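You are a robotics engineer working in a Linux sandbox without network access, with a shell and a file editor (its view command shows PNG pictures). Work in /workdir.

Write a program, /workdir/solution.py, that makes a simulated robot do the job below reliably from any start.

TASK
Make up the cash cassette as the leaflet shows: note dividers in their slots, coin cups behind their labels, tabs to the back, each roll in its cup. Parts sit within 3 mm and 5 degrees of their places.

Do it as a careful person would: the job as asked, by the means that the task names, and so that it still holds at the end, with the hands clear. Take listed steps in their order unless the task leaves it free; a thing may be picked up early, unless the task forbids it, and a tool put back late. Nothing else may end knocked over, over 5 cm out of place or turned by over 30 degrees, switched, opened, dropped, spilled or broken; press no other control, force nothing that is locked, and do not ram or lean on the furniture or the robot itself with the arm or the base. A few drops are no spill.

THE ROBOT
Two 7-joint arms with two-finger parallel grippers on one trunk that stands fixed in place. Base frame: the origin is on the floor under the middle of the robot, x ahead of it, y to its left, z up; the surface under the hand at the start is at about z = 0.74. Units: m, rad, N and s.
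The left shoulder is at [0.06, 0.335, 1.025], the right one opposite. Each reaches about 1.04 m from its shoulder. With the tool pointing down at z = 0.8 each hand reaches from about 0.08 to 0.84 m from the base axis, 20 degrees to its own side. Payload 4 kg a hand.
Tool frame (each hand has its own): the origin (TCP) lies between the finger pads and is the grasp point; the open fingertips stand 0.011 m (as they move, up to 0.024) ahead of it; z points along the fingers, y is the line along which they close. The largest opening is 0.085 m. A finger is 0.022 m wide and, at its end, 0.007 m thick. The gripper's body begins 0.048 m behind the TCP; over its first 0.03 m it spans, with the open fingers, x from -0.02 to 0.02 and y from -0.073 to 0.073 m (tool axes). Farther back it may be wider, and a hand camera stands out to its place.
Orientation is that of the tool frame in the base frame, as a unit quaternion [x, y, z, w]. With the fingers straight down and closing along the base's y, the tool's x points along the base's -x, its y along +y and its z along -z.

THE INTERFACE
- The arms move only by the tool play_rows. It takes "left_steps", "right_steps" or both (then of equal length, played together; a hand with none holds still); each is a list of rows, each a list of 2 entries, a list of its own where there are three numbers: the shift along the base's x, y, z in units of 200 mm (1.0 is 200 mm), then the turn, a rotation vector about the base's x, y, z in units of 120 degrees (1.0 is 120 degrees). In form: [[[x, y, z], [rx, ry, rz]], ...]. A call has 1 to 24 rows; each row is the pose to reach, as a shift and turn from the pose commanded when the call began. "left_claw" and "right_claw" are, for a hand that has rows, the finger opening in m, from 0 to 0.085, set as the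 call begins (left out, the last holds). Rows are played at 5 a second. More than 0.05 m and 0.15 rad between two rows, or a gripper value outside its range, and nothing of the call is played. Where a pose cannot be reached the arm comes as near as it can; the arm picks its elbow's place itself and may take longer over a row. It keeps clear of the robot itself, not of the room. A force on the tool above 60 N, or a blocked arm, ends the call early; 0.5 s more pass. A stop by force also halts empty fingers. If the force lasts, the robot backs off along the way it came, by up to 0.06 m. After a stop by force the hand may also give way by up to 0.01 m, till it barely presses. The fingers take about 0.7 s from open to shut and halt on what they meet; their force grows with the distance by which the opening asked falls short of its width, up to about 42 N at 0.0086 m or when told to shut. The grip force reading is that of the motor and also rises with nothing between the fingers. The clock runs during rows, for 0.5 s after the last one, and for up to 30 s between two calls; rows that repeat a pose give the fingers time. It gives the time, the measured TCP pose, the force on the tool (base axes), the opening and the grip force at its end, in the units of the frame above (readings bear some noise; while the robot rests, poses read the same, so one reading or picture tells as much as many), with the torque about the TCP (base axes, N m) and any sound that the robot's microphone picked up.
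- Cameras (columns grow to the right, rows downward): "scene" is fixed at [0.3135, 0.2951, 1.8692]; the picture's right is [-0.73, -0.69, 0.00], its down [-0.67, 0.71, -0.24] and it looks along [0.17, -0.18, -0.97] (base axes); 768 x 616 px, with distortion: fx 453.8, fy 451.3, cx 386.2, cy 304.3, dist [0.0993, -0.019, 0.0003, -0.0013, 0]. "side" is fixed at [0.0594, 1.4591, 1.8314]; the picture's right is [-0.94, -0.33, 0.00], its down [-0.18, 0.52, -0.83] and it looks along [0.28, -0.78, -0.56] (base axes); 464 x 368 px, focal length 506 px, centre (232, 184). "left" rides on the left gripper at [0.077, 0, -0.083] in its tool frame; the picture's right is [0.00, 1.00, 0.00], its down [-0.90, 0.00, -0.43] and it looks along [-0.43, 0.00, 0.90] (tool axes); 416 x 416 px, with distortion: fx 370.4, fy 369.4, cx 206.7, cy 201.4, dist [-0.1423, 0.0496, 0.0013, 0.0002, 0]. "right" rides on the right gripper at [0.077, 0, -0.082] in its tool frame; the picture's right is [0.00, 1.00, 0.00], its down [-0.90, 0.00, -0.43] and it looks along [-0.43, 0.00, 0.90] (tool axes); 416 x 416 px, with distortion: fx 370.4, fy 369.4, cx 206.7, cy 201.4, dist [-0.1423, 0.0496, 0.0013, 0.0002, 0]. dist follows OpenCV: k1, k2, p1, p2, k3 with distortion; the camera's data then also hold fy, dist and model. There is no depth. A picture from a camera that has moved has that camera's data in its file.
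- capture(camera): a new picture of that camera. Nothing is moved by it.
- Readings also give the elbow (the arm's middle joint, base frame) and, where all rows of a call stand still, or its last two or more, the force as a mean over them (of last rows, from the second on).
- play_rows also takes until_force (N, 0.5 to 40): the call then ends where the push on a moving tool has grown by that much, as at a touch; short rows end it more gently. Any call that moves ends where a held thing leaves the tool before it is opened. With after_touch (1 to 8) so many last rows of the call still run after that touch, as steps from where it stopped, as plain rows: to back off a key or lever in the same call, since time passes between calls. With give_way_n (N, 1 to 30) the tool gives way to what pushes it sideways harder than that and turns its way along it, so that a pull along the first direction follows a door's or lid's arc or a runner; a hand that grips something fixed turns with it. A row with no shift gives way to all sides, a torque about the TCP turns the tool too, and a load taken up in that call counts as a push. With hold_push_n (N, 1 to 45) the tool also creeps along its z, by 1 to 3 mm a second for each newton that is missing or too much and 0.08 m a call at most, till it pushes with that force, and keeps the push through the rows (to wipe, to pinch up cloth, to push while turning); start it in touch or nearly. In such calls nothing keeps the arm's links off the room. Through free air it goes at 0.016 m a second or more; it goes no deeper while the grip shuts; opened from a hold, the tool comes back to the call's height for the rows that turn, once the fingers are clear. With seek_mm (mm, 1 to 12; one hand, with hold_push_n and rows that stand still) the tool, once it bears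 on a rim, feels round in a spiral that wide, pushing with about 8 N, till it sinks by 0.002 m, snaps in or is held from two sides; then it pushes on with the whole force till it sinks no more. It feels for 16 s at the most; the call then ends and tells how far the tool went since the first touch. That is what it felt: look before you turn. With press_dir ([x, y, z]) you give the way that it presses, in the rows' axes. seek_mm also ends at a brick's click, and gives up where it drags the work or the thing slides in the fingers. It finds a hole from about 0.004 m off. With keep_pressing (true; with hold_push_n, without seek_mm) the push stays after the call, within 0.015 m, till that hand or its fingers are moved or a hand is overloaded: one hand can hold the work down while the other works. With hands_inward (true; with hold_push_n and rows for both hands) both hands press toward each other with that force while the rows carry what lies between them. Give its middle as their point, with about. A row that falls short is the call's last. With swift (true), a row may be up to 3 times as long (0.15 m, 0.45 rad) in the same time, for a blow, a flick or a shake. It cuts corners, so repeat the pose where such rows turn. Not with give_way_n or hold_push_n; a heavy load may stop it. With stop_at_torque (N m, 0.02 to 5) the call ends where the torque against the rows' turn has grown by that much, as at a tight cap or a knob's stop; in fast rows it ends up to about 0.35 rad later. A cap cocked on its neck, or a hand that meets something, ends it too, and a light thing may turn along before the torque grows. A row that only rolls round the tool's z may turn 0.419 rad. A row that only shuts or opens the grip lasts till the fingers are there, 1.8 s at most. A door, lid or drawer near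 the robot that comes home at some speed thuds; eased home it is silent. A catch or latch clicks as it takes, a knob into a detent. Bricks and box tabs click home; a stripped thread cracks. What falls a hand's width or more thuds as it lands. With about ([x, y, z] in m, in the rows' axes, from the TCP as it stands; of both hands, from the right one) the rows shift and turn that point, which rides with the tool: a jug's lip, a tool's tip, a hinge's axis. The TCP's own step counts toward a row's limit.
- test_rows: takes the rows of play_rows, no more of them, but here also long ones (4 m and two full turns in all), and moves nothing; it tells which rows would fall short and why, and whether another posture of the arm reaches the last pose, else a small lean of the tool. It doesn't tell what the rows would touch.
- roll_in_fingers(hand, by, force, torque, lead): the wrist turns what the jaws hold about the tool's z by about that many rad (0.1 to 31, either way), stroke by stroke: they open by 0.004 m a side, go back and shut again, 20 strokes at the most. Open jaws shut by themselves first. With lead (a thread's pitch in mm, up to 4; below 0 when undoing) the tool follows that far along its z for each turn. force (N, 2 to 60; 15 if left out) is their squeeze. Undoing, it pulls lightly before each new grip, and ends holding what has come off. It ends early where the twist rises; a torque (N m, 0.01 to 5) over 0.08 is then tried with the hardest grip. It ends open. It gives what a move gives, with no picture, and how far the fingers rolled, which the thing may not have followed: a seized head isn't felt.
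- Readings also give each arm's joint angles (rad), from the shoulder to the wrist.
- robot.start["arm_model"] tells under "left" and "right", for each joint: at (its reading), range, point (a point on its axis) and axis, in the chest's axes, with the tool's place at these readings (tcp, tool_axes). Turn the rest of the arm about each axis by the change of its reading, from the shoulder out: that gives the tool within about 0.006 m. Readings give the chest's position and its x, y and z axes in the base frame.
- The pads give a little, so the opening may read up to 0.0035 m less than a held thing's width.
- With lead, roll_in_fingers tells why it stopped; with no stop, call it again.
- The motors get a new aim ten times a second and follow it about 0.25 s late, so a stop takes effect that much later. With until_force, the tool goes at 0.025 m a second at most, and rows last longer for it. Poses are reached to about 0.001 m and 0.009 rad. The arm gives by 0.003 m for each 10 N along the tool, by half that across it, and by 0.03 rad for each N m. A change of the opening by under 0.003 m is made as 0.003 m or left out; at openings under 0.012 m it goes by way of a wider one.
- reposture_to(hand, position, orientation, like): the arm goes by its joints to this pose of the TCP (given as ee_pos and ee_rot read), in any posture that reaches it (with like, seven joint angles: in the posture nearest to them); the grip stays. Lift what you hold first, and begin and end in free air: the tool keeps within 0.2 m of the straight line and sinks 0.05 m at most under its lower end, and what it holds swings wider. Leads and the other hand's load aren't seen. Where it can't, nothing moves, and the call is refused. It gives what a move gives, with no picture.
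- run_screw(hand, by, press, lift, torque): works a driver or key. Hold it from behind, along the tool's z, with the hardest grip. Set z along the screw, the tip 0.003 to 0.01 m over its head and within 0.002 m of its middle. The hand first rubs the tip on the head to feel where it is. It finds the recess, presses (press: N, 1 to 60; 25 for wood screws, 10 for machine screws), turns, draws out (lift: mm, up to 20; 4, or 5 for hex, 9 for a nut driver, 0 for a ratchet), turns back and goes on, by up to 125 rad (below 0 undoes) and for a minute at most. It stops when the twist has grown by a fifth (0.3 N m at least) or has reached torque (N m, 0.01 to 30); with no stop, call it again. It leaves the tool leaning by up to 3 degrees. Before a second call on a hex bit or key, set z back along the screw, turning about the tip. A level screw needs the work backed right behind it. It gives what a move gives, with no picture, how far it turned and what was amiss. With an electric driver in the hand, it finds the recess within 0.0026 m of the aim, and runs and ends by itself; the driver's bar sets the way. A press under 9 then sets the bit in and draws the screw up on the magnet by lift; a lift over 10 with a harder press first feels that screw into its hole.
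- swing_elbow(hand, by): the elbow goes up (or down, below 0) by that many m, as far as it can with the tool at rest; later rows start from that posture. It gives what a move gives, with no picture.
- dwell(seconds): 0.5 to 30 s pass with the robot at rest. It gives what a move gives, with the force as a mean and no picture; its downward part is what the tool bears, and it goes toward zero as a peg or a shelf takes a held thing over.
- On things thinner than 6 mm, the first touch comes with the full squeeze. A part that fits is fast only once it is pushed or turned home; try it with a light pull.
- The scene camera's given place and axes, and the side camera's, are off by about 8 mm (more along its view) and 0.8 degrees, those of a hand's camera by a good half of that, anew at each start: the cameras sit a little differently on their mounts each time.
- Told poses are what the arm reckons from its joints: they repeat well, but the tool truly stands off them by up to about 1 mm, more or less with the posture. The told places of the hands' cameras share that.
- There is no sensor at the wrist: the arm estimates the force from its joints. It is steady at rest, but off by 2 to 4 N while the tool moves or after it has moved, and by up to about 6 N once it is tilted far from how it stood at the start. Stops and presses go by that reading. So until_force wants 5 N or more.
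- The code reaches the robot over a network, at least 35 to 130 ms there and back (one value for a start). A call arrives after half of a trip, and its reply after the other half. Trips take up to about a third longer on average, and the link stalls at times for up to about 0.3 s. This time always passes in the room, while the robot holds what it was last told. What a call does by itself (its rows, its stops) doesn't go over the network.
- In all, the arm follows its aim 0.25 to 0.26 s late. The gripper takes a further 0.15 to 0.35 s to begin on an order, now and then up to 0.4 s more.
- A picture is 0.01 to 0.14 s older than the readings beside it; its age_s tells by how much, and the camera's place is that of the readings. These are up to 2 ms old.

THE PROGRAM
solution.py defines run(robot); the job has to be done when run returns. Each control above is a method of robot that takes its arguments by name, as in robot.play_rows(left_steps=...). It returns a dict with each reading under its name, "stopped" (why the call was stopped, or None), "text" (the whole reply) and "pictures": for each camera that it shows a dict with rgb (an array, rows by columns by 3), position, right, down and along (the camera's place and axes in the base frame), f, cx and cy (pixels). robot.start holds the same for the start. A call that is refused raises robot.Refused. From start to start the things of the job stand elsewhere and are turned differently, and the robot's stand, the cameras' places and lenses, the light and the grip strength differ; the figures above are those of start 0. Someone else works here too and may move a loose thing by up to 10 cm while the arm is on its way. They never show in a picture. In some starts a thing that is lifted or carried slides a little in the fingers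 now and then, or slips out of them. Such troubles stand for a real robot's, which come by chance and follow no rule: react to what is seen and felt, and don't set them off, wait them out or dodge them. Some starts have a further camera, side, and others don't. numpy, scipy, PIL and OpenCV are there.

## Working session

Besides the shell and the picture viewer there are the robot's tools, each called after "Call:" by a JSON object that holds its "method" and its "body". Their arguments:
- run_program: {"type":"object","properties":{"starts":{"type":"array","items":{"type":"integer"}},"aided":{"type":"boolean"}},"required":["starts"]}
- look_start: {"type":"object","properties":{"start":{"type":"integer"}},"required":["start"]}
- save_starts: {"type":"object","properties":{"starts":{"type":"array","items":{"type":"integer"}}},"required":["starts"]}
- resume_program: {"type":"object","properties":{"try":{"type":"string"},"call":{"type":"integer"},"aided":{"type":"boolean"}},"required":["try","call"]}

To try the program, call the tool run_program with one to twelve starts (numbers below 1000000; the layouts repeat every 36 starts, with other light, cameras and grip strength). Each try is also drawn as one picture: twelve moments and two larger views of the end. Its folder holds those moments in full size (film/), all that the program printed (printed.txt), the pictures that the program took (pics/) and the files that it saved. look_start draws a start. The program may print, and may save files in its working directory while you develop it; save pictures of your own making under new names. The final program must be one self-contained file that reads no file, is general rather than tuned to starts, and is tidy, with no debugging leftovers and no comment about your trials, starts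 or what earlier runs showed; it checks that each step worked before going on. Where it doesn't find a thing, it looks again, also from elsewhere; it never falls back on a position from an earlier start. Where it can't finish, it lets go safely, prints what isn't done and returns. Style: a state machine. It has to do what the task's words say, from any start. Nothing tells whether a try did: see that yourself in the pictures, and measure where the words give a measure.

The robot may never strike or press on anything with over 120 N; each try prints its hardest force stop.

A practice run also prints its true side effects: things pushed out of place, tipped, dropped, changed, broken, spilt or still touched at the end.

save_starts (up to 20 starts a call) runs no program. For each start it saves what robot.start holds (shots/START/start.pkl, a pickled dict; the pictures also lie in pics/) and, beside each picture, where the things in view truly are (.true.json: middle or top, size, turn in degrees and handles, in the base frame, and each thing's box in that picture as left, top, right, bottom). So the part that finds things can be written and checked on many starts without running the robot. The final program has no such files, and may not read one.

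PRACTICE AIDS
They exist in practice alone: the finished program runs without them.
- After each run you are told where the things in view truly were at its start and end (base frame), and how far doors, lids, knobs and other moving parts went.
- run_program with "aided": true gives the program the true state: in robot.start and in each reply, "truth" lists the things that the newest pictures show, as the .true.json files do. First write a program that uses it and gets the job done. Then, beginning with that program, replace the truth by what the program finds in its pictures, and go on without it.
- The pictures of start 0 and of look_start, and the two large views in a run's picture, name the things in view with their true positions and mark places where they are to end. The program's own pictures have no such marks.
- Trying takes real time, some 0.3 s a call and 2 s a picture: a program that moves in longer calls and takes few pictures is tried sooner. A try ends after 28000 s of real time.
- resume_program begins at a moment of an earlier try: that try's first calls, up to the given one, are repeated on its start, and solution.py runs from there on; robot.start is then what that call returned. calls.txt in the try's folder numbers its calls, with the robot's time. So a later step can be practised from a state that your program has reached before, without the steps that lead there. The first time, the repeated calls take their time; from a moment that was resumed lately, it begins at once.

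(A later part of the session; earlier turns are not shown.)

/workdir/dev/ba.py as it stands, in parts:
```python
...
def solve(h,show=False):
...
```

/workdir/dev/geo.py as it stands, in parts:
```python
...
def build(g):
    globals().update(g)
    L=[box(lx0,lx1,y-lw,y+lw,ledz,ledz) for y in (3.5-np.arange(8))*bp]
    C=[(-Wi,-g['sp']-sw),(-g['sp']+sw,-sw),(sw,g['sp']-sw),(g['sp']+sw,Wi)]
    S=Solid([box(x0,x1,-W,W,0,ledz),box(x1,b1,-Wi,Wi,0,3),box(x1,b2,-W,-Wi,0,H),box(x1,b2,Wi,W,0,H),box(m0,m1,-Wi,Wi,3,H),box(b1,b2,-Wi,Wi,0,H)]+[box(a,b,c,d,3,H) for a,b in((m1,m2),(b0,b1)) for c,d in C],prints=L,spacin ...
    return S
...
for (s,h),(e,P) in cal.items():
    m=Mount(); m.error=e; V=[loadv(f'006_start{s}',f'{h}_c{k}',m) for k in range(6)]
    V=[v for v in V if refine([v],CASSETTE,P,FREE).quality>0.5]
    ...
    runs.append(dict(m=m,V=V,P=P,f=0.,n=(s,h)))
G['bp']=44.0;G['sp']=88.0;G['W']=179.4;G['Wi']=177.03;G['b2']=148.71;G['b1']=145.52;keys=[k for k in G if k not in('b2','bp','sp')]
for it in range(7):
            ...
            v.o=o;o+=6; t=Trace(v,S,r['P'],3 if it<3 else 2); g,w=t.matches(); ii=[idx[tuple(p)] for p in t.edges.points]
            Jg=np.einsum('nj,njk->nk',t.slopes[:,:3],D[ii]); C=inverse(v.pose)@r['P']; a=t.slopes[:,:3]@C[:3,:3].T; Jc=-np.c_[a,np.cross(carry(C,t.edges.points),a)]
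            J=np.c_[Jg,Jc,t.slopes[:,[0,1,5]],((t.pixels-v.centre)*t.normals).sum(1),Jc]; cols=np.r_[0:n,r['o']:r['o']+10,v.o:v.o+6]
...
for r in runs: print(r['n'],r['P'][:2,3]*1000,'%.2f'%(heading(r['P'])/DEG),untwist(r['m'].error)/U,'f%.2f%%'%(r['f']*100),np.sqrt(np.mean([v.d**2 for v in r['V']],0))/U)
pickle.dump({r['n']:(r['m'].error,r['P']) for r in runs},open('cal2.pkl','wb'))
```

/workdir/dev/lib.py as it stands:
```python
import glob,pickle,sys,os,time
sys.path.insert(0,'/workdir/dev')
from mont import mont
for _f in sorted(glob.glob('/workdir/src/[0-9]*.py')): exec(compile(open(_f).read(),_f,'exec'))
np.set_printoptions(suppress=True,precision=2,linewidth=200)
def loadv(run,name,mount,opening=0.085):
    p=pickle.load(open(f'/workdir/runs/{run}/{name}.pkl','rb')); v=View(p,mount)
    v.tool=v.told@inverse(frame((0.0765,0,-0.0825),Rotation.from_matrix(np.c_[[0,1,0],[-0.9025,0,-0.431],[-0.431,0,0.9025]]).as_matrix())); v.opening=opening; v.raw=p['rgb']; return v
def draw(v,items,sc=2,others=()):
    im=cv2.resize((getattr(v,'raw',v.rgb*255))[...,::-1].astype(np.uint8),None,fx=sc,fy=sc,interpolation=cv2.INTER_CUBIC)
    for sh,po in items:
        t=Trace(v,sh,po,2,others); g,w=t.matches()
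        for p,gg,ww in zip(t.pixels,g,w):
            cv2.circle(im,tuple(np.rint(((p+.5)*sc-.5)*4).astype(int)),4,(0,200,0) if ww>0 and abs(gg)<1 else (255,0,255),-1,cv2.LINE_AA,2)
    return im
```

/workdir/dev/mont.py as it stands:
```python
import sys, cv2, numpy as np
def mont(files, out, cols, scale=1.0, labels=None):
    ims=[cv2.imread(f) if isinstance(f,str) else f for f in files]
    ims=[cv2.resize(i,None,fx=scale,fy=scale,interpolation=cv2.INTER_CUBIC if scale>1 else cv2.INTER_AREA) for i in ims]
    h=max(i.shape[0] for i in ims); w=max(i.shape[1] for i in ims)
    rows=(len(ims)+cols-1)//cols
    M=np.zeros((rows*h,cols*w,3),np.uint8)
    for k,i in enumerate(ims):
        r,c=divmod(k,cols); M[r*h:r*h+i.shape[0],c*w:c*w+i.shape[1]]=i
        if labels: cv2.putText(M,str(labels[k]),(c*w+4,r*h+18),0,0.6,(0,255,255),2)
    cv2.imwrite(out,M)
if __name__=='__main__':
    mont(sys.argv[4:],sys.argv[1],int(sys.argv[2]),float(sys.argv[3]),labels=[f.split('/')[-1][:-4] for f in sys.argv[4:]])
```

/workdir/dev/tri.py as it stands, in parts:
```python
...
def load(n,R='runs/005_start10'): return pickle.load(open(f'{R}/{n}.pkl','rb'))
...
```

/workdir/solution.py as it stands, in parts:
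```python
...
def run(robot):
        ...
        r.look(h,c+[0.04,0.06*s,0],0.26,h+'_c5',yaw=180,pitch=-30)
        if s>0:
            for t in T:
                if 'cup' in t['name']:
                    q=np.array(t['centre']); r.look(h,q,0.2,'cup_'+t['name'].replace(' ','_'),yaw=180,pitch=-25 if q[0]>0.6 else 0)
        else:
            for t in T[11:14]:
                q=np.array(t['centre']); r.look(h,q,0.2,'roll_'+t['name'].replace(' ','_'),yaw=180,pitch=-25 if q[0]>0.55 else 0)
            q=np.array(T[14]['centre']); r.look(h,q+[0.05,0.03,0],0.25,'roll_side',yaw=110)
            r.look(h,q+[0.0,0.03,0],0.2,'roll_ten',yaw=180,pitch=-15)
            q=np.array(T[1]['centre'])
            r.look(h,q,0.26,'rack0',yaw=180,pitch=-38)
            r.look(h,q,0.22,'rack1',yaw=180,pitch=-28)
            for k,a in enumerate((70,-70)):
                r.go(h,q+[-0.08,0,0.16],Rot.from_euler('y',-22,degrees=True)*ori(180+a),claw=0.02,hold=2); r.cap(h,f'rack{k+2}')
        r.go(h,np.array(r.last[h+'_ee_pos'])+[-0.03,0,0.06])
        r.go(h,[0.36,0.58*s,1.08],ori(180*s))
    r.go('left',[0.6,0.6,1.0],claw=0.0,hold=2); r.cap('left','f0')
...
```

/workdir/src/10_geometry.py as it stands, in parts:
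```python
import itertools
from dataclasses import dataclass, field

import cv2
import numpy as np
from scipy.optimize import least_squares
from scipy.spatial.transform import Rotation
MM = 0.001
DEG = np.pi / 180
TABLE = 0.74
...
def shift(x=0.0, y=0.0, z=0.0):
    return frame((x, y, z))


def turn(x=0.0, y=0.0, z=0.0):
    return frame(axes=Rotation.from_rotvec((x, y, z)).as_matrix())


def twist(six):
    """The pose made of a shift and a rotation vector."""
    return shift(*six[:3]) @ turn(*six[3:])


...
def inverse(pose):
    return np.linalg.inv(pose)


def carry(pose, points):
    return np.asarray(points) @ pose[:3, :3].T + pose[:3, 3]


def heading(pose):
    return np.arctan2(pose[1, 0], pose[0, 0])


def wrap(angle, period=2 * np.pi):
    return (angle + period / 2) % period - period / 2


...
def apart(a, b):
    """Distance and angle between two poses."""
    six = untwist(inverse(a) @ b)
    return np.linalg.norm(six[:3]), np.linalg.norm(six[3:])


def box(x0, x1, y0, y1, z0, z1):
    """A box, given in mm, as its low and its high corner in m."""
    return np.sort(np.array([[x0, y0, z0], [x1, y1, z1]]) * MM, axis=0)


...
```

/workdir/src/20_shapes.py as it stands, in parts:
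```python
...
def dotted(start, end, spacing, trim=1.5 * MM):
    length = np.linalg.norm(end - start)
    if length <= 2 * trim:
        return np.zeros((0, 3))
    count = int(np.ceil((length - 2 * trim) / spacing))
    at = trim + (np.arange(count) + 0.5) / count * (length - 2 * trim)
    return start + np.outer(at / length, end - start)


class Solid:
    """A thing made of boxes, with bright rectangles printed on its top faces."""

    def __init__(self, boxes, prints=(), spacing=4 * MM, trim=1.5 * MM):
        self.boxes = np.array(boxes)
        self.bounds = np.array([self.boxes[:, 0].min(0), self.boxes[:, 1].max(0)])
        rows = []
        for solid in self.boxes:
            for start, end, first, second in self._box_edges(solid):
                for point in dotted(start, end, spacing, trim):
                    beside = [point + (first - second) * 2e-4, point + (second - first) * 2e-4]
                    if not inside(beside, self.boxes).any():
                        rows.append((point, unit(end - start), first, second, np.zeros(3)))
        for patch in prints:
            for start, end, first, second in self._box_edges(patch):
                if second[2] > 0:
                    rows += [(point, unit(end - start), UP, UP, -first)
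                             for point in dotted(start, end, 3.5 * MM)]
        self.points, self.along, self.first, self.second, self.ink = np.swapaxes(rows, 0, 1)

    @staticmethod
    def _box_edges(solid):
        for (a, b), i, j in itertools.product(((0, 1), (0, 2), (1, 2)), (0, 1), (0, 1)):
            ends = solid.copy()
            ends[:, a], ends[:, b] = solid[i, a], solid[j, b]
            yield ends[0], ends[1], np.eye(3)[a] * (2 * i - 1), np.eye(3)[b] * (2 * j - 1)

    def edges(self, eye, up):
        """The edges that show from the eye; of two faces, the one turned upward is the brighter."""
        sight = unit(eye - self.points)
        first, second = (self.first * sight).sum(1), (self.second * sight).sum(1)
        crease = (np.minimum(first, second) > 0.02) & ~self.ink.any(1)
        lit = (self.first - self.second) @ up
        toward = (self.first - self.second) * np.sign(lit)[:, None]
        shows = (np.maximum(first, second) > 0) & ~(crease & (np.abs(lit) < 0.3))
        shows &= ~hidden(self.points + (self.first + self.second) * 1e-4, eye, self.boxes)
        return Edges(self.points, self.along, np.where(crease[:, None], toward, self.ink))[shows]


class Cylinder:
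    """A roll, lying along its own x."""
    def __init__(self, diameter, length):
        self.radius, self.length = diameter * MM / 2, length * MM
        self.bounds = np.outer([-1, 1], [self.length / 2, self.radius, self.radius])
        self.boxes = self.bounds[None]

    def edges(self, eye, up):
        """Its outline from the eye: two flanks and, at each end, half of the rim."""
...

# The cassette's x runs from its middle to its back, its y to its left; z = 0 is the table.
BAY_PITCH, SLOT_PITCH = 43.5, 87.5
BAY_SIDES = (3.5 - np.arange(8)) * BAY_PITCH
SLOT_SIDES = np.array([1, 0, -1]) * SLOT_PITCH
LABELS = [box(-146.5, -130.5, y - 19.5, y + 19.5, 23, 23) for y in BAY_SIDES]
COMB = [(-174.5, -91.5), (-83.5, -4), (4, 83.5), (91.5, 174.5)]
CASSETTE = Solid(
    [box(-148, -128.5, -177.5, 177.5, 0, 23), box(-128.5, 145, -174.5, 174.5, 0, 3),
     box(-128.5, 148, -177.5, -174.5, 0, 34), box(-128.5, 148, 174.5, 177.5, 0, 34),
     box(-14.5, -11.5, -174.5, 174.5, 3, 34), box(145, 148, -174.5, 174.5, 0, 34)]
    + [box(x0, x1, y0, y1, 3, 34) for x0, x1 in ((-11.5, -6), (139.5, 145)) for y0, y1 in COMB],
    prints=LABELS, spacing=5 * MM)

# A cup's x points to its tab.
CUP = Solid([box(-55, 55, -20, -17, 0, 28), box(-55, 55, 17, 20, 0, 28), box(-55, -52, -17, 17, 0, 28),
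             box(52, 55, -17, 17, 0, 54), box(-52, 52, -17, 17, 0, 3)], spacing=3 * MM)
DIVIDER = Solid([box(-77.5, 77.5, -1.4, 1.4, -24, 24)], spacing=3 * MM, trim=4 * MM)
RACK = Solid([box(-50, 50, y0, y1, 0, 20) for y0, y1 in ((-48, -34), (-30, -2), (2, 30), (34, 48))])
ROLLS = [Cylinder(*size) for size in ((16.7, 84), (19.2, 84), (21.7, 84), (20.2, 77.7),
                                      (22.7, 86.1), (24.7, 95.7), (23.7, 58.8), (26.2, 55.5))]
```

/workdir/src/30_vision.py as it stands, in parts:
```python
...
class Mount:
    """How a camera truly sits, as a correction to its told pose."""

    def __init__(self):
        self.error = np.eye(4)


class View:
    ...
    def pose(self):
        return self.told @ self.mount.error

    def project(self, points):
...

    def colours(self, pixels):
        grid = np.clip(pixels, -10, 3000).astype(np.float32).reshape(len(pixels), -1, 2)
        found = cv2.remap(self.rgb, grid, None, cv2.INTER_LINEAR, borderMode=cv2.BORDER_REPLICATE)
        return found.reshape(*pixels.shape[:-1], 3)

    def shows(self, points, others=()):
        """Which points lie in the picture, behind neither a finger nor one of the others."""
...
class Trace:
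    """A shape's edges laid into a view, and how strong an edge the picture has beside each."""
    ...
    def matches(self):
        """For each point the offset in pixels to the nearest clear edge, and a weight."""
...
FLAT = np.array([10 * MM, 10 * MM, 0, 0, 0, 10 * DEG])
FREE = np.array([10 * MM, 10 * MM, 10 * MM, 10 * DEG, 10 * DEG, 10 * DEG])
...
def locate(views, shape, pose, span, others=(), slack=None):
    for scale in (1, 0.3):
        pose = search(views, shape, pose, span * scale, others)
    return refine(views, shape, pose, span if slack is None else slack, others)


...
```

View /workdir/view/a.png

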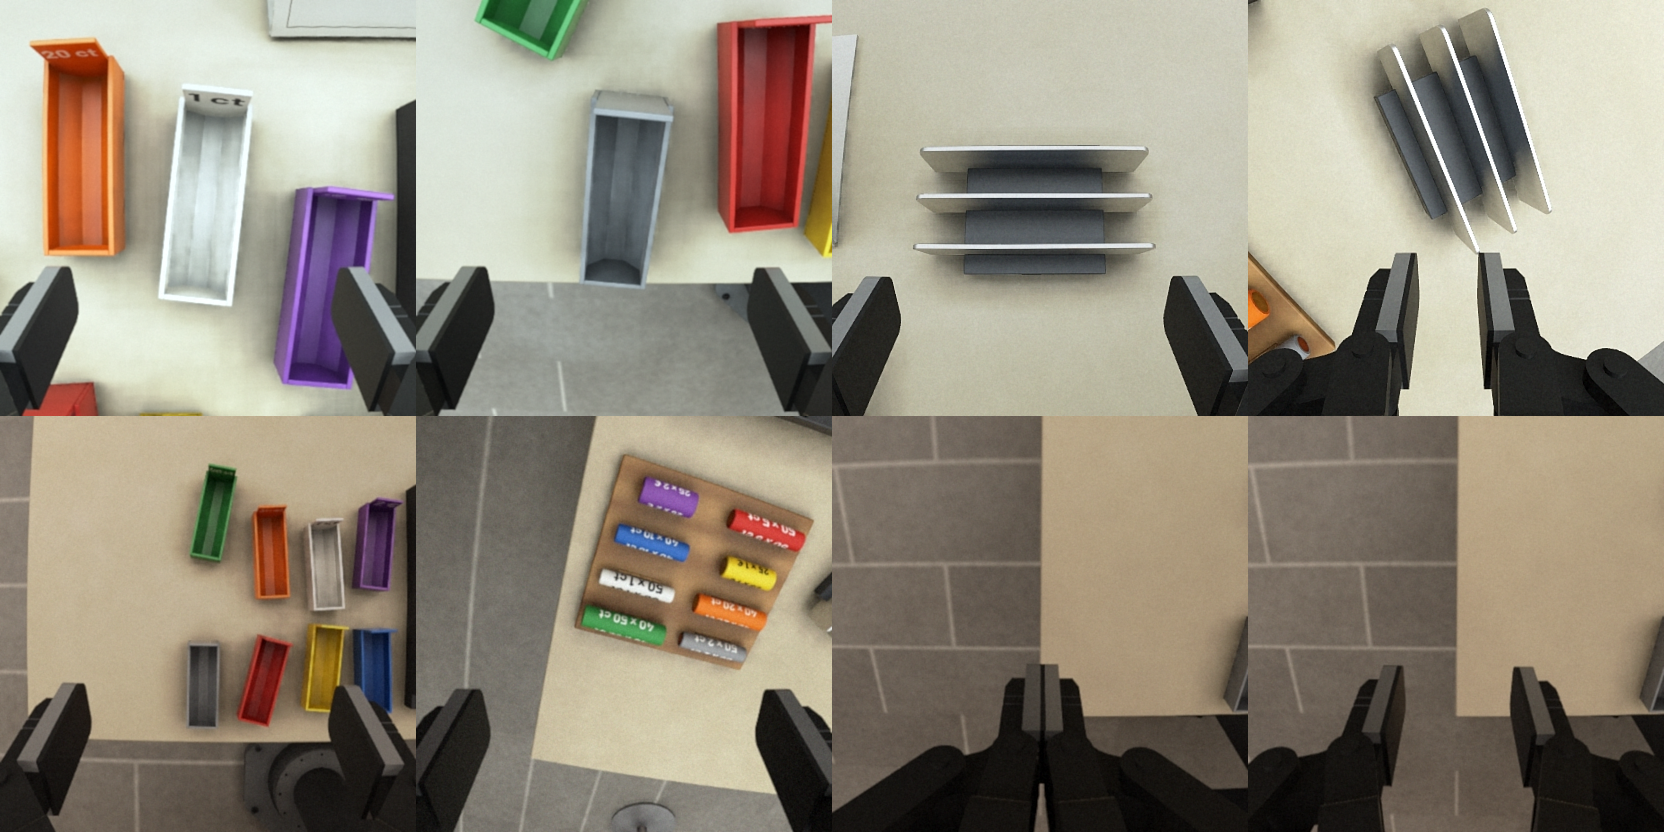

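```bash
cd /workdir/dev; sed -i "s/    globals().update(g)/    globals().update(g); Wi=W-2.8/; s/not in('b2','bp','sp')/not in('b2','bp','sp','Wi')/" geo.py; python3 geo.py | cut -c1-300 | tail -18 | head -2
cat > geo2.py <<'E'
from lib import *
cal=pickle.load(open('cal2.pkl','rb'))
S=[10,22,19,31,7,35,9,23]
def fitgeo(G,build,objs,free=(0,1,5),its=7):
    G={k:v+0.0037*(i+1) for i,(k,v) in enumerate(G.items())};keys=list(G);n=len(keys);nf=len(free)
    for it in range(its):
        sh=build(**G); D=np.stack([(build(**{**G,k:G[k]+1e-6}).points-sh.points)/1e-6 for k in keys],2); idx={tuple(p):i for i,p in enumerate(sh.points)}
        N=n+nf*len(objs);A=np.eye(N)*1.;b=np.zeros(N);rs=[]
        for j,o in enumerate(objs):
            for v in o['V']:
                t=Trace(v,sh,o['P'],3 if it<3 else 2,o.get('oth',()))
                if len(t.pixels)<5: continue
                g,w=t.matches(); ii=[idx[tuple(p)] for p in t.edges.points]
                J=np.c_[np.einsum('nj,njk->nk',t.slopes[:,:3],D[ii]),t.slopes[:,free]];cols=np.r_[0:n,n+nf*j:n+nf*j+nf];ww=w/(1+(g/0.7)**2)
                A[np.ix_(cols,cols)]+=J.T@(J*ww[:,None]); b[cols]+=J.T@(g*ww); rs+=list(g[w>0])
        x=np.linalg.solve(A,b)
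        for k,d in zip(keys,x): G[k]+=d
        for j,o in enumerate(objs):
            d=np.zeros(6);d[list(free)]=x[n+nf*j:n+nf*j+nf];o['P']=o['P']@twist(d)
    print(np.median(np.abs(rs)),{k:round(float(v),2) for k,v in G.items()})
    if 'T' in objs[0]:
        e=np.array([np.r_[(o['P'][:3,3]-o['T'][:3,3])/MM,wrap(heading(o['P'])-heading(o['T']))/DEG] for o in objs]); print('err mean',e.mean(0),'sd',e.std(0),'max',np.abs(e).max(0))
cups=[];racks=[];divs=[]
for s in S:
    run=f'006_start{s}';T=pickle.load(open(f'/workdir/runs/{run}/truth.pkl','rb'))
    m=Mount();m.error=cal[s,'left'][0]; C=[t for t in T if 'cup' in t['name']]; V=[loadv(run,'cup_'+t['name'].replace(' ','_'),m) for t in C]
    PP=[shift(*t['centre'][:2],TABLE)@turn(z=(t['yaw']+90)*DEG) for t in C]
    if s!=7:
      for k,P in enumerate(PP): cups.append(dict(V=V,T=P,P=locate([V[k]],CUP,P,FLAT*.5).pose,oth=[(CUP,p) for p in PP if p is not P]))
    m=Mount();m.error=cal[s,'right'][0]; V=[loadv(run,f'rack{k}',m,.085 if k<2 else .02) for k in range(4)]
    PP=[shift(*t['centre'])@turn(z=t['yaw']*DEG) for t in T[:3]]; RP=PP[1]@shift(z=-0.029)
    racks.append(dict(V=V,T=RP,P=RP,oth=[(DIVIDER,p) for p in PP]))
    for P in PP: divs.append(dict(V=V,T=P,P=P,oth=[(RACK,RP)]+[(DIVIDER,p) for p in PP if p is not P]))
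    for k in range(3):
        t=T[11+k]; V=[loadv(run,'roll_'+t['name'].replace(' ','_'),m),loadv(run,'roll_side',m),loadv(run,'roll_ten',m)]; P=shift(*t['centre'])@turn(z=(t['yaw']+90)*DEG)
        f=locate(V,ROLLS[k],P,np.array([.004,.004,.003,0,0,.03])); print(s,k,'q%.2f'%f.quality,(f.pose[:3,3]-P[:3,3])/MM,'foot %.1f'%((f.pose[2,3]-ROLLS[k].radius-TABLE)/MM),end=' | ')
    print()
fitgeo(dict(L=55,W=20,Li=52,Wi=17,H=28,T=54),lambda L,W,Li,Wi,H,T:Solid([box(-L,L,-W,-Wi,0,H),box(-L,L,Wi,W,0,H),box(-L,-Li,-Wi,Wi,0,H),box(Li,L,-Wi,Wi,0,T),box(-Li,Li,-Wi,Wi,0,3)],spacing=3*MM),cups)
fitgeo(dict(L=50,W=48,H=20),lambda L,W,H:Solid([box(-L,L,a,b,0,H) for a,b in((-W,-34),(-30,-2),(2,30),(34,W))]),racks,its=14)
fitgeo(dict(L=77.5,W=1.4,H=24,B=-24),lambda L,W,H,B:Solid([box(-L,L,-W,W,B,H)],spacing=3*MM,trim=5*MM),divs,free=(0,1,3,5))
E
python3 geo2.py
```

```text
6 0.1972675770521164
{'bp': 44.0, 'sp': 88.0, 'lx0': -146.97, 'lx1': -130.79, 'lw': 19.15, 'ledz': 21.87, 'x0': -148.96, 'x1': -129.03, 'W': 180.12, 'Wi': 177.03, 'H': 33.42, 'm0': -13.59, 'm1': -10.87, 'm2': -5.91, 'b0': 139.74, 'b1': 145.0, 'b2': 148.71, 'sw': 3.74}Traceback (most recent call last):
  File "/workdir/dev/geo2.py", line 36, in <module>
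    f=locate(V,ROLLS[k],P,np.array([.004,.004,.003,0,0,.03])); print(s,k,'q%.2f'%f.quality,(f.pose[:3,3]-P[:3,3])/MM,'foot %.1f'%((f.pose[2,3]-ROLLS[k].radius-TABLE)/MM),end=' | ')
  File "/workdir/src/30_vision.py", line 169, in locate
    pose = search(views, shape, pose, span * scale, others)
  File "/workdir/src/30_vision.py", line 132, in search
    probes = [Trace(view, shape, pose, 1, others) for view in views]
              ~~~~~^^^^^^^^^^^^^^^^^^^^^^^^^^^^^^
  File "/workdir/src/30_vision.py", line 74, in __init__
    edges = shape.edges(carry(inverse(pose), view.pose[:3, 3]), pose[2, :3])
  File "/workdir/src/20_shapes.py", line 80, in edges
    flank = self.radius * self._spokes([facing + side * half])[0]
                          ^^^^^^^^^^^^
AttributeError: 'Cylinder' object has no attribute '_spokes'
```

```bash
cd /workdir/dev; python3 - <<'E'
s=open('../src/20_shapes.py').read()
s=s.replace('''    def edges(self, eye, up):
        """Its outline''','''    @staticmethod
    def _spokes(angles):
        return np.c_[np.zeros(len(angles)), np.cos(angles), np.sin(angles)]

    def edges(self, eye, up):
        """Its outline''')
a=s.index('BAY_PITCH, SLOT'); b=s.index("# A cup's x")
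s=s[:a]+'''BAY_SIDES = (3.5 - np.arange(8)) * 44
SLOT_SIDES = (88, 0, -88)
LABELS = [box(-147, -130.8, y - 19.15, y + 19.15, 22, 22) for y in BAY_SIDES]
COMB = [(-177.3, -91.75), (-84.25, -3.75), (3.75, 84.25), (91.75, 177.3)]
FLOOR, WALL = 4, 33.6
CASSETTE = Solid(
    [box(-149, -129, -180.1, 180.1, 0, 22), box(-129, 145.3, -177.3, 177.3, 0, FLOOR),
     box(-129, 148.7, -180.1, -177.3, 0, WALL), box(-129, 148.7, 177.3, 180.1, 0, WALL),
     box(-13.6, -10.9, -177.3, 177.3, FLOOR, WALL), box(145.3, 148.7, -177.3, 177.3, 0, WALL)]
    + [box(x0, x1, y0, y1, FLOOR, WALL) for x0, x1 in ((-10.9, -5.9), (139.7, 145.3)) for y0, y1 in COMB],
    prints=LABELS, spacing=5 * MM)

'''+s[b:]
open('../src/20_shapes.py','w').write(s)
E
python3 geo2.py
```

```text
10 0 q0.80 [-1.69  0.31 -0.14] foot 9.5 | 10 1 q0.89 [-0.48 -0.08 -3.96] foot 6.4 | 10 2 q0.86 [-1.   -0.02 -1.99] foot 8.2 | 
22 0 q0.88 [-0.4  -0.13 -0.21] foot 9.4 | 22 1 q0.79 [ 0.77 -0.49 -4.26] foot 6.1 | 22 2 q0.92 [-0.01 -0.61 -1.64] foot 8.5 | 
19 0 q0.87 [-0.1   0.17 -0.51] foot 9.1 | 19 1 q0.89 [ 1.13 -0.45 -3.24] foot 7.2 | 19 2 q0.87 [ 0.55  0.03 -0.88] foot 9.3 | 
31 0 q0.85 [-0.28  1.14 -0.32] foot 9.3 | 31 1 q0.86 [-0.53  0.72 -3.99] foot 6.4 | 31 2 q0.88 [-0.25  1.19 -0.09] foot 10.1 | 
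7 0 q0.89 [-0.2  -0.22 -0.51] foot 9.1 | 7 1 q0.86 [ 0.69 -0.   -3.48] foot 6.9 | 7 2 q0.90 [ 0.19 -0.34 -0.22] foot 9.9 | 
35 0 q0.81 [-1.13  0.52 -0.5 ] foot 9.1 | 35 1 q0.89 [-0.23  1.05 -3.14] foot 7.3 | 35 2 q0.88 [-0.42  0.46 -1.1 ] foot 9.0 | 
9 0 q0.88 [-0.43 -0.12 -0.42] foot 9.2 | 9 1 q0.88 [-0.5  -0.36 -4.74] foot 5.7 | 9 2 q0.92 [ 0.11 -0.56 -1.8 ] foot 8.3 | 
23 0 q0.93 [-0.32  0.69 -0.74] foot 8.9 | 23 1 q0.91 [ 0.3   0.17 -3.9 ] foot 6.5 | 23 2 q0.93 [-0.04  0.62 -0.68] foot 9.5 | 
0.28460896015167236 {'L': 55.03, 'W': 19.84, 'Li': 52.38, 'Wi': 17.08, 'H': 29.35, 'T': 53.16}
err mean [-0.03 -0.3   0.    0.07] sd [0.53 0.54 0.   0.37] max [1.13 1.92 0.   1.07]
0.517711503431201 {'L': 49.72, 'W': 47.69, 'H': 17.81}
err mean [-0.5   0.61  0.    0.08] sd [0.58 0.41 0.   0.29] max [1.35 1.16 0.   0.45]
0.20317136496305466 {'L': 77.17, 'W': 1.41, 'H': 23.27, 'B': -24.36}
err mean [-0.28  0.6  -0.    0.03] sd [0.6  0.43 0.01 0.29] max [1.61 1.39 0.03 0.47]
```

```bash
cd /workdir; grep -E "^right t|out of reach|fell" runs/006_start19/printed.txt | head -9 | cut -c1-230; grep -c SHORT runs/006*/printed.txt; grep -E "^left t" runs/006_start9/printed.txt | head -3 | cut -c1-200; python3 - <<'E'
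import pickle,numpy as np
for i in range(36):
    s=pickle.load(open(f'/workdir/shots/{i}/start.pkl','rb'))
    a,b=s['left_joint angles'],s['right_joint angles']
    if a[1]<0 or b[1]<0 or a[6]<1.5 or b[6]<1.5 or a[2]>0 or b[2]>0: print(i,a,b)
E
```

```text
right hand out of reach, approached as far as the arm can: row 12 (row 12: joint 6, 7 at its end (1 is at the shoulder); short by 0.008 m and 0.14 rad)
right t 9.6 aim [ 0.42 -0.42  1.08] err mm [  7.    1.3 -14. ] rot [-0.08 -0.24 14.7 ] F [0.3, 1.3, 0.9] w 0.0853 0.1 [0.583, 1.035, 2.187, 1.641, -0.918, 2.047, -3.061] []
right hand out of reach, approached as far as the arm can: row 1 (row 1: joint 6, 7 at its end (1 is at the shoulder); short by 0.009 m and 0.105 rad)
right t 10.5 aim [ 0.36 -0.58  1.08] err mm [ 65.9 159.8 -14.1] rot [ -0.26  -0.13 104.22] F [1.3, 0.8, 0.9] w 0.0853 0.1 [0.579, 1.035, 2.187, 1.641, -0.915, 2.047, -3.065] []
left hand out of reach, approached as far as the arm can: row 5 (row 5: the arm would meet the other arm; short by 0.016 m and 0.157 rad)
right hand out of reach, approached as far as the arm can: row 1 (row 1: joint 6, 7 at its end (1 is at the shoulder); short by 0.009 m and 0.122 rad)
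right t 59.2 aim [ 0.519  -0.35    1.1123] err mm [-93.7 -71.5 -46.7] rot [-23.34  17.61 101.61] F [0.3, -1.4, 0.3] w 0.0853 0.1 [0.583, 1.035, 2.194, 1.651, -0.916, 2.04, -3.067] []
right hand out of reach, approached as far as the arm can: row 1 (row 1: joint 6, 7 at its end (1 is at the shoulder); short by 0.02 m and 0.122 rad)
right t 60.2 aim [ 0.7115 -0.33    1.0902] err mm [-286.3  -91.8  -25.8] rot [-26.02  19.21 101.08] F [-0.3, -0.8, 0.3] w 0.0853 0.0 [0.581, 1.033, 2.19, 1.656, -0.92, 2.039, -3.063] []
runs/006_start10/printed.txt:0
runs/006_start19/printed.txt:6
runs/006_start22/printed.txt:0
runs/006_start23/printed.txt:0
runs/006_start31/printed.txt:0
runs/006_start35/printed.txt:0
runs/006_start7/printed.txt:0
runs/006_start9/printed.txt:2
left t 3.2 aim [0.42 0.42 1.08] err mm [-0.3  0.7 -0.3] rot [-0.16 -0.16  0.16] F [-0.5, 2.5, 0.8] w 0.0851 0.0 [1.817, -0.487, 1.564, 1.621, 0.485, 1.525, 1.292] []
left t 6.4 aim [0.36 0.58 1.08] err mm [-0.6  0.5  0.2] rot [-0.23 -0.11  0.23] F [-0.5, 2.1, 0.3] w 0.0851 0.1 [1.541, -0.33, 1.974, 1.56, 0.3, 1.452, 0.414] []
left t 15.4 aim [0.519  0.35   1.1123] err mm [ 0.2 -0.4  0.6] rot [0.   0.04 0.  ] F [-0.6, 2.6, 0.8] w 0.0851 0.1 [1.784, -0.082, 1.801, 1.717, 0.079, 0.972, 0.005] []
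2 [-0.073, 0.339, -0.75, 1.421, 0.23, 1.47, 2.47] [0.574, 0.48, 1.112, 1.395, -0.429, 1.524, -2.632]
4 [0.405, 0.426, 0.693, 1.489, -0.276, 1.325, -2.831] [-0.002, 0.564, -0.693, 1.255, 0.349, 1.44, 2.485]
9 [2.337, -0.789, 1.391, 1.581, 0.78, 1.691, 2.241] [0.028, 0.585, -0.675, 1.267, 0.358, 1.408, 2.466]
19 [0.37, 0.414, -0.344, 1.258, 0.138, 1.492, 2.445] [0.468, 0.41, 0.937, 1.651, -0.347, 1.257, -2.602]
25 [0.0, 0.583, -0.661, 1.356, 0.356, 1.321, 2.473] [0.813, 0.435, 1.311, 1.613, -0.424, 1.422, -2.602]
```

```bash
cd /workdir/dev; python3 - <<'E'
s=open('../src/20_shapes.py').read()
a=s.index("# The cassette's x runs")
s=s[:a]+'''# The cassette's x runs from its middle to its back, its y to its left; z = 0 is the table.
BAY_SIDES = (3.5 - np.arange(8)) * 44
RIB_SIDES = (4 - np.arange(9)) * 44
SLOT_SIDES = (88, 0, -88)
BAY_MIDDLE, SLOT_MIDDLE = -70.3, 67.15
FLOOR, LEDGE, WALL = 4, 22.7, 34.2
LABELS = [box(-147, -130.8, y - 19.15, y + 19.15, LEDGE, LEDGE) for y in BAY_SIDES]
COMB = [(-177.3, -91.75), (-84.25, -3.75), (3.75, 84.25), (91.75, 177.3)]
CASSETTE = Solid(
    [box(-149, -129, -180.1, 180.1, 0, LEDGE), box(-129, 145.3, -177.3, 177.3, 0, FLOOR),
     box(-129, 148.7, -180.1, -177.3, 0, WALL), box(-129, 148.7, 177.3, 180.1, 0, WALL),
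     box(-13.6, -10.9, -177.3, 177.3, FLOOR, WALL), box(145.3, 148.7, -177.3, 177.3, 0, WALL)]
    + [box(x0, x1, y0, y1, FLOOR, WALL) for x0, x1 in ((-10.9, -5.9), (139.7, 145.3)) for y0, y1 in COMB],
    prints=LABELS, spacing=5 * MM, lying_edges_only=True)
RIBS = Solid([box(-127, -13.6, y - 1.4, y + 1.4, FLOOR, 22) for y in RIB_SIDES], spacing=20 * MM)

# A cup's x points to its tab.
RIM, TAB = 30, 54
CUP = Solid([box(-55, 55, -20, -17.3, 0, RIM), box(-55, 55, 17.3, 20, 0, RIM),
             box(-55, -52.4, -17.3, 17.3, 0, RIM), box(52.4, 55, -17.3, 17.3, 0, TAB),
             box(-52.4, 52.4, -17.3, 17.3, 0, 3)], spacing=3 * MM)
DIVIDER = Solid([box(-77.4, 77.4, -1.45, 1.45, -24, 24)], spacing=3 * MM, trim=4 * MM)
RACK = Solid([box(-50, 50, y0, y1, 0, 18.4) for y0, y1 in ((-48, -34), (-30, -2), (2, 30), (34, 48))])
RACK_SLOTS = [shift(0, y * MM, 29 * MM) for y in (-32, 0, 32)]
ROLLS = [Cylinder(*size) for size in ((16.7, 84), (19.2, 84), (21.7, 84), (20.2, 77.7),
                                      (22.7, 86.1), (24.7, 95.7), (23.7, 58.8), (26.2, 55.5))]
'''
s=s.replace('''    length = np.linalg.norm(end - start)
    if length <= 2 * trim:
        return np.zeros((0, 3))
    count = int(np.ceil((length - 2 * trim) / spacing))
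''','''    length = np.linalg.norm(end - start)
    trim = min(trim, length / 4)
    count = max(int(np.ceil((length - 2 * trim) / spacing)), min(int(length / MM), 4))
''')
s=s.replace("spacing=4 * MM, trim=1.5 * MM):\n        self.boxes","spacing=4 * MM, trim=1.5 * MM, lying_edges_only=False):\n        self.boxes")
s=s.replace('''            for start, end, first, second in self._box_edges(solid):
''','''            for start, end, first, second in self._box_edges(solid):
                if lying_edges_only and not second[2]:
                    continue
''')
s=s.replace('''np.swapaxes(rows, 0, 1)
''','''np.swapaxes(rows, 0, 1)
        self.core = lattice(self.bounds, (7, 3, 1))
        self.core[:, 2] = np.median(self.boxes[:, :, 2].mean(1))
''')
s=s.replace('''        self.boxes = self.bounds[None]
''','''        self.boxes = self.bounds[None]
        self.core = lattice(self.bounds * [1.15, 1, 1], (7, 3, 1))
''')
s=s.replace('''class Solid:''','''def lattice(solid, counts):
    axes = [np.linspace(low, high, count + 2)[1:-1] for low, high, count in zip(*solid, counts)]
    return np.array(list(itertools.product(*axes)))


class Solid:''')
open('../src/20_shapes.py','w').write(s)
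s=open('../src/30_vision.py').read()
s=s.replace('''    """How a camera truly sits, as a correction to its told pose."""

    def __init__(self):
        self.error = np.eye(4)
''','''    """How a camera truly sits, as a correction to its told pose, and what it makes of grey."""

    def __init__(self):
        self.error = np.eye(4)
        self.grey = np.ones(3, np.float32)
''')
s=s.replace('''    def colours(self, pixels):''','''    def ground(self, pixel, height):
        """The point at that height which shows at the pixel."""
        bent = (np.asarray(pixel, float) - self.centre) / self.focal
        ray = self.pose[:3, :3] @ np.r_[cv2.undistortPoints(bent[None, None], np.eye(3), self.lens)[0, 0], 1]
        return self.pose[:3, 3] + ray * (height - self.pose[2, 3]) / min(ray[2], -0.2)

    @cached_property
    def hsv(self):
        """Hue, saturation and brightness, free of the cast and with the table's brightness near 1."""
        hsv = cv2.cvtColor(cv2.GaussianBlur(self.rgb, (0, 0), 1) / self.mount.grey, cv2.COLOR_RGB2HSV)
        hsv[..., 2] /= np.clip(np.percentile(hsv[..., 2], 90), 0.7, None)
        return hsv

    @cached_property
    def edge_maps(self):
        """For each of 12 directions, how clear an edge lies across it near each pixel."""
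        right, down = (cv2.Sobel(self.rgb, cv2.CV_32F, *order) / 8 for order in ((1, 0), (0, 1)))
        power = (right ** 2 + down ** 2).mean(2)
        maps = []
        for angle in np.arange(12) * np.pi / 12:
            part = ((right * np.cos(angle) + down * np.sin(angle)) ** 2).mean(2)
            level = (part / (part + 0.018 ** 2) * (part / (power + 1e-9)) ** 4).astype(np.float32)
            maps.append(cv2.GaussianBlur(cv2.dilate(level, np.ones((3, 3))), (0, 0), 1.3))
        return np.array(maps)

    def colours(self, pixels):''')
s+='''

@dataclass(frozen=True)
class Colour:
    """A hue in degrees, or without one a shade of grey within a range of brightness."""
    hue: float = None
    vivid: float = 0.35
    shade: tuple = (0.0, 2.0)

    def likeness(self, hsv):
        hue, saturation, value = np.moveaxis(hsv, -1, 0)
        if self.hue is None:
            off = np.maximum(np.maximum(self.shade[0] - value, value - self.shade[1]), 0)
            return np.clip((0.36 - saturation) / 0.14, 0, 1) * np.exp(-(off / 0.08) ** 2)
        return (np.exp(-(wrap(hue - self.hue, 360) / (14 if self.hue < 90 else 30)) ** 4)
                * np.clip((saturation - self.vivid) / 0.12 + 1, 0, 1) * (value > 0.1))

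    def share(self, view, points):
        """How much of what shows of these points has the colour."""
        columns, rows = np.rint(view.project(points[view.shows(points)])).astype(int).T
        return self.likeness(view.hsv[rows, columns]).mean() if len(rows) else 0.0


def candidates(view, shape, colour, stances, count, turns=36, tile=60):
    """Rough poses at which the shape might show, in one of the stances and turned any way."""
    tint = colour.likeness(view.hsv)
    layers = np.pad(np.concatenate([view.edge_maps, tint[None]]), ((0, 0), (1, 1), (1, 1)))
    found = []
    for top, left in itertools.product(range(0, view.size[1], tile), range(0, view.size[0], tile)):
        rows, columns = np.nonzero(cv2.blur(tint[top:top + tile, left:left + tile], (9, 9))[::3, ::3] > 0.25)
        if not len(rows):
            continue
        pixels = np.c_[columns * 3 + left, rows * 3 + top]
        for stance, angle in itertools.product(stances, np.arange(turns) * 10 * DEG):
            pose = turn(z=angle) @ stance
            middle = carry(pose, shape.core).mean(0)
            anchor = view.ground(pixels.mean(0), middle[2])
            posed = shift(*(anchor - middle)) @ pose
            edges = shape.edges(carry(inverse(posed), view.pose[:3, 3]), posed[2, :3])
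            edges = edges[::max(len(edges.points) // 50, 1)]
            marks = view.project(carry(posed, np.vstack([edges.points, shape.core])))
            n = len(edges.points)
            run = view.project(carry(posed, edges.points + edges.along * MM)) - marks[:n]
            layer = np.r_[np.rint(np.arctan2(run[:, 0], -run[:, 1]) * 12 / np.pi) % 12, [12] * len(shape.core)]
            at = np.clip(pixels[:, None] + np.rint(marks - view.project(anchor)).astype(int) + 1, 0, view.size + 1)
            values = layers[layer.astype(int), at[..., 1], at[..., 0]]
            scores = values[:, :n].mean(1) * (0.3 + values[:, n:].mean(1))
            found.append((scores.max(), pixels[scores.argmax()], pose, middle))
    chosen = []
    for _, pixel, pose, middle in sorted(found, key=lambda entry: -entry[0]):
        pose = shift(*(view.ground(pixel, middle[2]) - middle)) @ pose
        if all(np.any(np.array(apart(pose, other)) > (12 * MM, 25 * DEG)) for other in chosen):
            chosen.append(pose)
        if len(chosen) == count:
            break
    return chosen
'''
open('../src/30_vision.py','w').write(s)
s=open('../src/10_geometry.py').read()
s=s.replace("from dataclasses import dataclass, field\n","from dataclasses import dataclass\nfrom enum import Enum, auto\nfrom functools import cached_property\n").replace("import least_squares","import least_squares, linear_sum_assignment")
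open('../src/10_geometry.py','w').write(s)
E
cat > det.py <<'E'
from lib import *
cal=pickle.load(open('cal2.pkl','rb'))
H=[None,None,0,217,24,130,50,280]
CC=[Colour(shade=(0.68,2)),Colour(shade=(0.3,0.6))]+[Colour(h) for h in H[2:]]
RC=[Colour(shade=(0.92,2)),Colour(shade=(0.5,0.88))]+[Colour(h,0.7 if h==24 else 0.35) for h in H[2:]]
LOADED=Solid(list(RACK.boxes)+[carry(s,DIVIDER.boxes[0]) for s in RACK_SLOTS])
for s in [10,22,19,31,35,9,23]:
    run=f'006_start{s}';T=pickle.load(open(f'/workdir/runs/{run}/truth.pkl','rb'))
    for h in('left','right'):
        if (s,h)==(19,'right'): continue
        t0=time.time()
        m=Mount();v=loadv(run,h+'_c0',m);P=cal[s,h][1]
        F=sorted([locate([v],CASSETTE,c,FLAT*[1.5,1.5,0,0,0,.6]+[0,0,.015,0,0,0],slack=FREE) for c in candidates(v,CASSETTE,Colour(shade=(0,.6)),[shift(z=TABLE)],3,tile=140)],key=lambda f:-f.quality)
        print(s,h,'cas',['%.2f/%.0f'%(f.quality,apart(f.pose,P)[0]/MM) for f in F],end=' ')
        m.error=cal[s,h][0]; g=np.median(v.colours(v.project(carry(P,lattice(box(0,100,-160,160,4,4),(9,15,1))))),0); m.grey=g/g.mean()
        v=loadv(run,h+'_s0',m); print(m.grey)
        for k in range(8):
            sh,col,z,n=(CUP,CC[k],TABLE,36) if h=='left' else (ROLLS[k],RC[k],0.7497+ROLLS[k].radius,18)
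            F=[locate([v],sh,c,FLAT*.7) for c in candidates(v,sh,col,[shift(z=z)],4,n)]
            sc=[(f.quality,col.share(v,carry(f.pose,sh.core))) for f in F]; o=np.argsort([-a*(.5+b) for a,b in sc]); f=F[o[0]]
            j=3+k if h=='left' else 11+k; e='?'
            if j<16: e='%.0f,%.0f'%(np.linalg.norm(f.pose[:2,3]-T[j]['centre'][:2])/MM,wrap(heading(f.pose)/DEG-T[j]['yaw']-90,n*10))
            px=np.rint(v.project(carry(f.pose,sh.core))).astype(int).clip(0,415); hs=np.median(v.hsv[px[:,1],px[:,0]],0)
            print(' %d[%s] q%.2f c%.1f (%.2f) %.0f/%.1f/%.2f'%(k,e,*sc[o[0]],sc[o[1]][0],*hs),end='')
        if h=='right':
            v=loadv(run,'right_s1',m); F=[locate([v],LOADED,c,FLAT*.7) for c in candidates(v,LOADED,Colour(shade=(0,.6)),[shift(z=TABLE)],3,18)]
            print(' rack',['%.2f/%.0f'%(f.quality,np.linalg.norm(f.pose[:2,3]-T[1]['centre'][:2])/MM) for f in F],end='')
        print(' %.0fs'%(time.time()-t0))
E
python3 det.py
```

```text
10 left cas ['0.83/9', '0.66/37', '0.45/16'] [1.02 0.99 0.99]
 0[1,0] q0.91 c0.9 (0.80) 72/0.0/0.89 1[332,-16] q0.47 c1.0 (0.46) 129/0.0/0.36 2[1,-1] q0.80 c1.0 (0.75) 3/0.8/0.66 3[1,0] q0.95 c1.0 (0.85) 220/0.7/0.59 4[2,0] q0.85 c1.0 (0.73) 20/0.9/0.90 5[2,0] q0.80 c1.0 (0.80) 123/0.4/0.55 6[1,-0] q0.95 c1.0 (0.85) 46/0.9/0.84 7[2,-0] q0.90 c0.9 (0.81) 277/0.5/0.54 5s
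10 right cas ['0.80/4', '0.65/44', '0.44/20'] [1.02 0.99 0.98]
 0[3,-0] q0.95 c0.8 (0.95) 173/0.0/1.03 1[2,0] q0.84 c1.0 (0.42) 172/0.0/0.85 2[1,-1] q0.91 c1.0 (0.91) 4/0.7/1.03 3[2,-0] q0.97 c1.0 (0.97) 216/0.6/0.96 4[28,-0] q0.79 c0.2 (0.79) 31/0.6/1.04 5[?] q1.00 c1.0 (1.00) 126/0.5/0.82 6[?] q0.88 c0.7 (0.87) 62/0.5/1.06 7[?] q0.89 c1.0 (0.89) 278/0.5/0.92 rack ['0.85/2', '0.70/28', '0.39/12'] 4s
22 left cas ['0.74/6', '0.54/47', '0.30/52'] [0.93 1.01 1.06]
 0[8,-179] q0.60 c1.0 (0.31) 40/0.1/0.89 1[304,-175] q0.50 c1.0 (0.48) 56/0.0/0.41 2[0,0] q0.74 c1.0 (0.70) 2/0.7/0.69 3[0,-1] q0.81 c1.0 (0.80) 219/0.7/0.58 4[10,-177] q0.53 c1.0 (0.46) 19/0.8/0.85 5[1,-0] q0.78 c1.0 (0.71) 123/0.4/0.49 6[0,0] q0.92 c1.0 (0.88) 45/0.9/0.86 7[1,0] q0.88 c0.9 (0.80) 277/0.5/0.51 5s
22 right cas ['0.77/6', '0.66/92', '0.38/145'] [0.96 1.01 1.04]
 0[0,-1] q0.97 c0.8 (0.54) 26/0.1/1.03 1[4,0] q0.86 c1.0 (0.00) 26/0.0/0.83 2[1,-1] q0.96 c1.0 (0.79) 3/0.7/0.99 3[1,-1] q1.00 c1.0 (1.00) 215/0.6/0.88 4[1,-1] q0.95 c0.7 (0.71) 28/0.7/1.04 5[?] q0.98 c1.0 (0.70) 126/0.5/0.79 6[?] q0.93 c1.0 (0.77) 52/0.6/1.04 7[?] q0.98 c1.0 (0.97) 280/0.5/0.85 rack ['0.96/1', '0.96/1', '0.60/32'] 4s
19 left cas ['0.84/11', '0.56/43', '0.31/15'] [1.05 0.99 0.95]
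 0[1,1] q0.93 c0.8 (0.84) 49/0.1/0.79 1[1,1] q0.89 c0.9 (0.71) 173/0.0/0.35 2[1,1] q0.79 c1.0 (0.73) 3/0.8/0.54 3[1,0] q0.75 c1.0 (0.71) 221/0.6/0.49 4[1,-179] q0.88 c1.0 (0.87) 18/0.9/0.73 5[1,1] q0.75 c0.9 (0.58) 124/0.6/0.38 6[2,1] q1.00 c1.0 (0.97) 45/0.8/0.72 7[2,0] q0.93 c1.0 (0.83) 277/0.4/0.50 5s
31 left cas ['0.80/10', '0.42/17', '0.35/20'] [1.07 1.   0.94]
 0[1,-0] q0.95 c0.9 (0.95) 53/0.1/0.83 1[0,0] q0.87 c1.0 (0.82) 147/0.0/0.42 2[1,-0] q0.85 c1.0 (0.85) 3/0.8/0.60 3[1,1] q0.96 c1.0 (0.94) 220/0.6/0.53 4[1,-0] q0.95 c1.0 (0.82) 18/0.9/0.83 5[1,0] q0.83 c0.9 (0.74) 122/0.5/0.45 6[0,-0] q0.94 c1.0 (0.86) 45/0.9/0.75 7[1,0] q0.95 c1.0 (0.84) 277/0.4/0.51 5s
31 right cas ['0.79/8', '0.42/17', '0.37/19'] [1.07 0.99 0.94]
 0[1,0] q0.88 c0.8 (0.42) 197/0.1/1.08 1[3,1] q0.76 c1.0 (0.80) 186/0.0/0.84 2[2,0] q0.91 c1.0 (0.91) 4/0.7/0.98 3[1,0] q0.96 c1.0 (0.96) 217/0.6/0.95 4[3,0] q0.94 c0.5 (0.94) 29/0.6/1.04 5[?] q0.98 c0.9 (0.98) 126/0.5/0.84 6[?] q0.80 c0.9 (0.90) 58/0.6/1.03 7[?] q0.95 c1.0 (0.95) 277/0.5/0.86 rack ['0.81/2', '0.59/25', '0.34/4'] 4s
35 left cas ['0.76/7', '0.66/95', '0.52/281'] [1.02 1.01 0.96]
 0[0,0] q0.91 c0.9 (0.82) 50/0.1/0.91 1[1,-180] q0.84 c1.0 (0.83) 150/0.0/0.48 2[1,-0] q0.87 c1.0 (0.76) 3/0.8/0.67 3[0,0] q0.96 c1.0 (0.96) 220/0.6/0.64 4[1,0] q0.93 c1.0 (0.79) 19/0.9/0.90 5[1,-0] q0.87 c0.9 (0.70) 124/0.6/0.49 6[0,-0] q0.90 c1.0 (0.88) 45/0.8/0.86 7[1,0] q0.98 c1.0 (0.83) 277/0.4/0.58 5s
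35 right cas ['0.78/3', '0.56/47', '0.48/280'] [1.02 1.   0.98]
 0[1,0] q0.80 c0.8 (0.72) 197/0.0/1.01 1[4,1] q0.88 c1.0 (0.88) 40/0.0/0.89 2[1,-0] q1.00 c1.0 (0.99) 4/0.6/0.98 3[1,-0] q1.00 c1.0 (1.00) 214/0.6/0.95 4[40,-2] q0.68 c0.1 (0.67) 33/0.5/0.98 5[?] q0.98 c0.9 (0.98) 126/0.5/0.89 6[?] q0.78 c0.6 (0.77) 62/0.5/1.01 7[?] q0.98 c1.0 (0.98) 282/0.4/0.93 rack ['0.88/1', '0.38/6', '0.24/218'] 4s
9 left cas ['0.79/17', '0.79/17', '0.36/18'] [0.97 1.01 1.02]
 0[1,-0] q0.83 c0.9 (0.73) 43/0.1/0.85 1[1,-0] q0.82 c1.0 (0.71) 109/0.0/0.45 2[1,-0] q0.90 c1.0 (0.90) 3/0.7/0.63 3[1,0] q0.97 c1.0 (0.88) 220/0.8/0.53 4[1,-0] q0.94 c0.9 (0.82) 18/0.8/0.83 5[1,0] q0.79 c1.0 (0.65) 126/0.6/0.43 6[1,0] q0.80 c1.0 (0.75) 44/0.8/0.79 7[1,-0] q0.98 c0.9 (0.82) 277/0.6/0.46 5s
9 right cas ['0.84/5', '0.57/90', '0.46/295'] [1.02 1.01 0.98]
 0[1,-0] q0.97 c0.7 (0.97) 224/0.0/1.00 1[1,0] q0.95 c1.0 (0.95) 202/0.0/0.82 2[1,-0] q0.88 c0.9 (0.88) 3/0.7/0.97 3[1,0] q0.97 c1.0 (0.97) 217/0.7/0.94 4[3,-0] q0.99 c0.7 (0.99) 33/0.7/0.99 5[?] q1.00 c1.0 (1.00) 127/0.5/0.79 6[?] q0.88 c0.8 (0.87) 61/0.6/1.00 7[?] q0.81 c0.9 (0.79) 279/0.5/0.84 rack ['0.86/1', '0.53/2', '0.62/32'] 3s
23 left cas ['0.74/11', '0.58/93', '0.49/285'] [1.06 0.98 0.95]
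 0[1,0] q0.83 c0.9 (0.74) 77/0.1/0.89 1[1,-0] q0.80 c1.0 (0.75) 166/0.0/0.47 2[1,-0] q0.92 c1.0 (0.89) 3/0.8/0.65 3[2,-0] q0.94 c1.0 (0.89) 221/0.7/0.58 4[253,2] q0.65 c0.3 (0.64) 31/0.3/0.54 5[1,-0] q0.81 c0.9 (0.70) 122/0.5/0.47 6[1,-0] q0.95 c1.0 (0.88) 46/0.9/0.82 7[1,-0] q0.97 c0.9 (0.82) 277/0.5/0.53 5s
23 right cas ['0.83/5', '0.64/89', '0.61/88'] [1.11 0.99 0.91]
 0[1,0] q0.93 c0.9 (0.82) 205/0.1/1.09 1[1,-0] q0.93 c1.0 (0.70) 200/0.0/0.87 2[1,0] q0.93 c1.0 (0.93) 4/0.6/0.96 3[0,0] q0.99 c1.0 (0.99) 217/0.6/0.95 4[41,-2] q0.65 c0.2 (0.69) 31/0.5/0.98 5[?] q0.99 c1.0 (0.98) 126/0.5/0.85 6[?] q0.92 c0.5 (0.90) 61/0.5/1.01 7[?] q0.97 c1.0 (0.97) 276/0.5/0.91 rack ['0.93/1', '0.61/25', '0.35/27'] 3s
```

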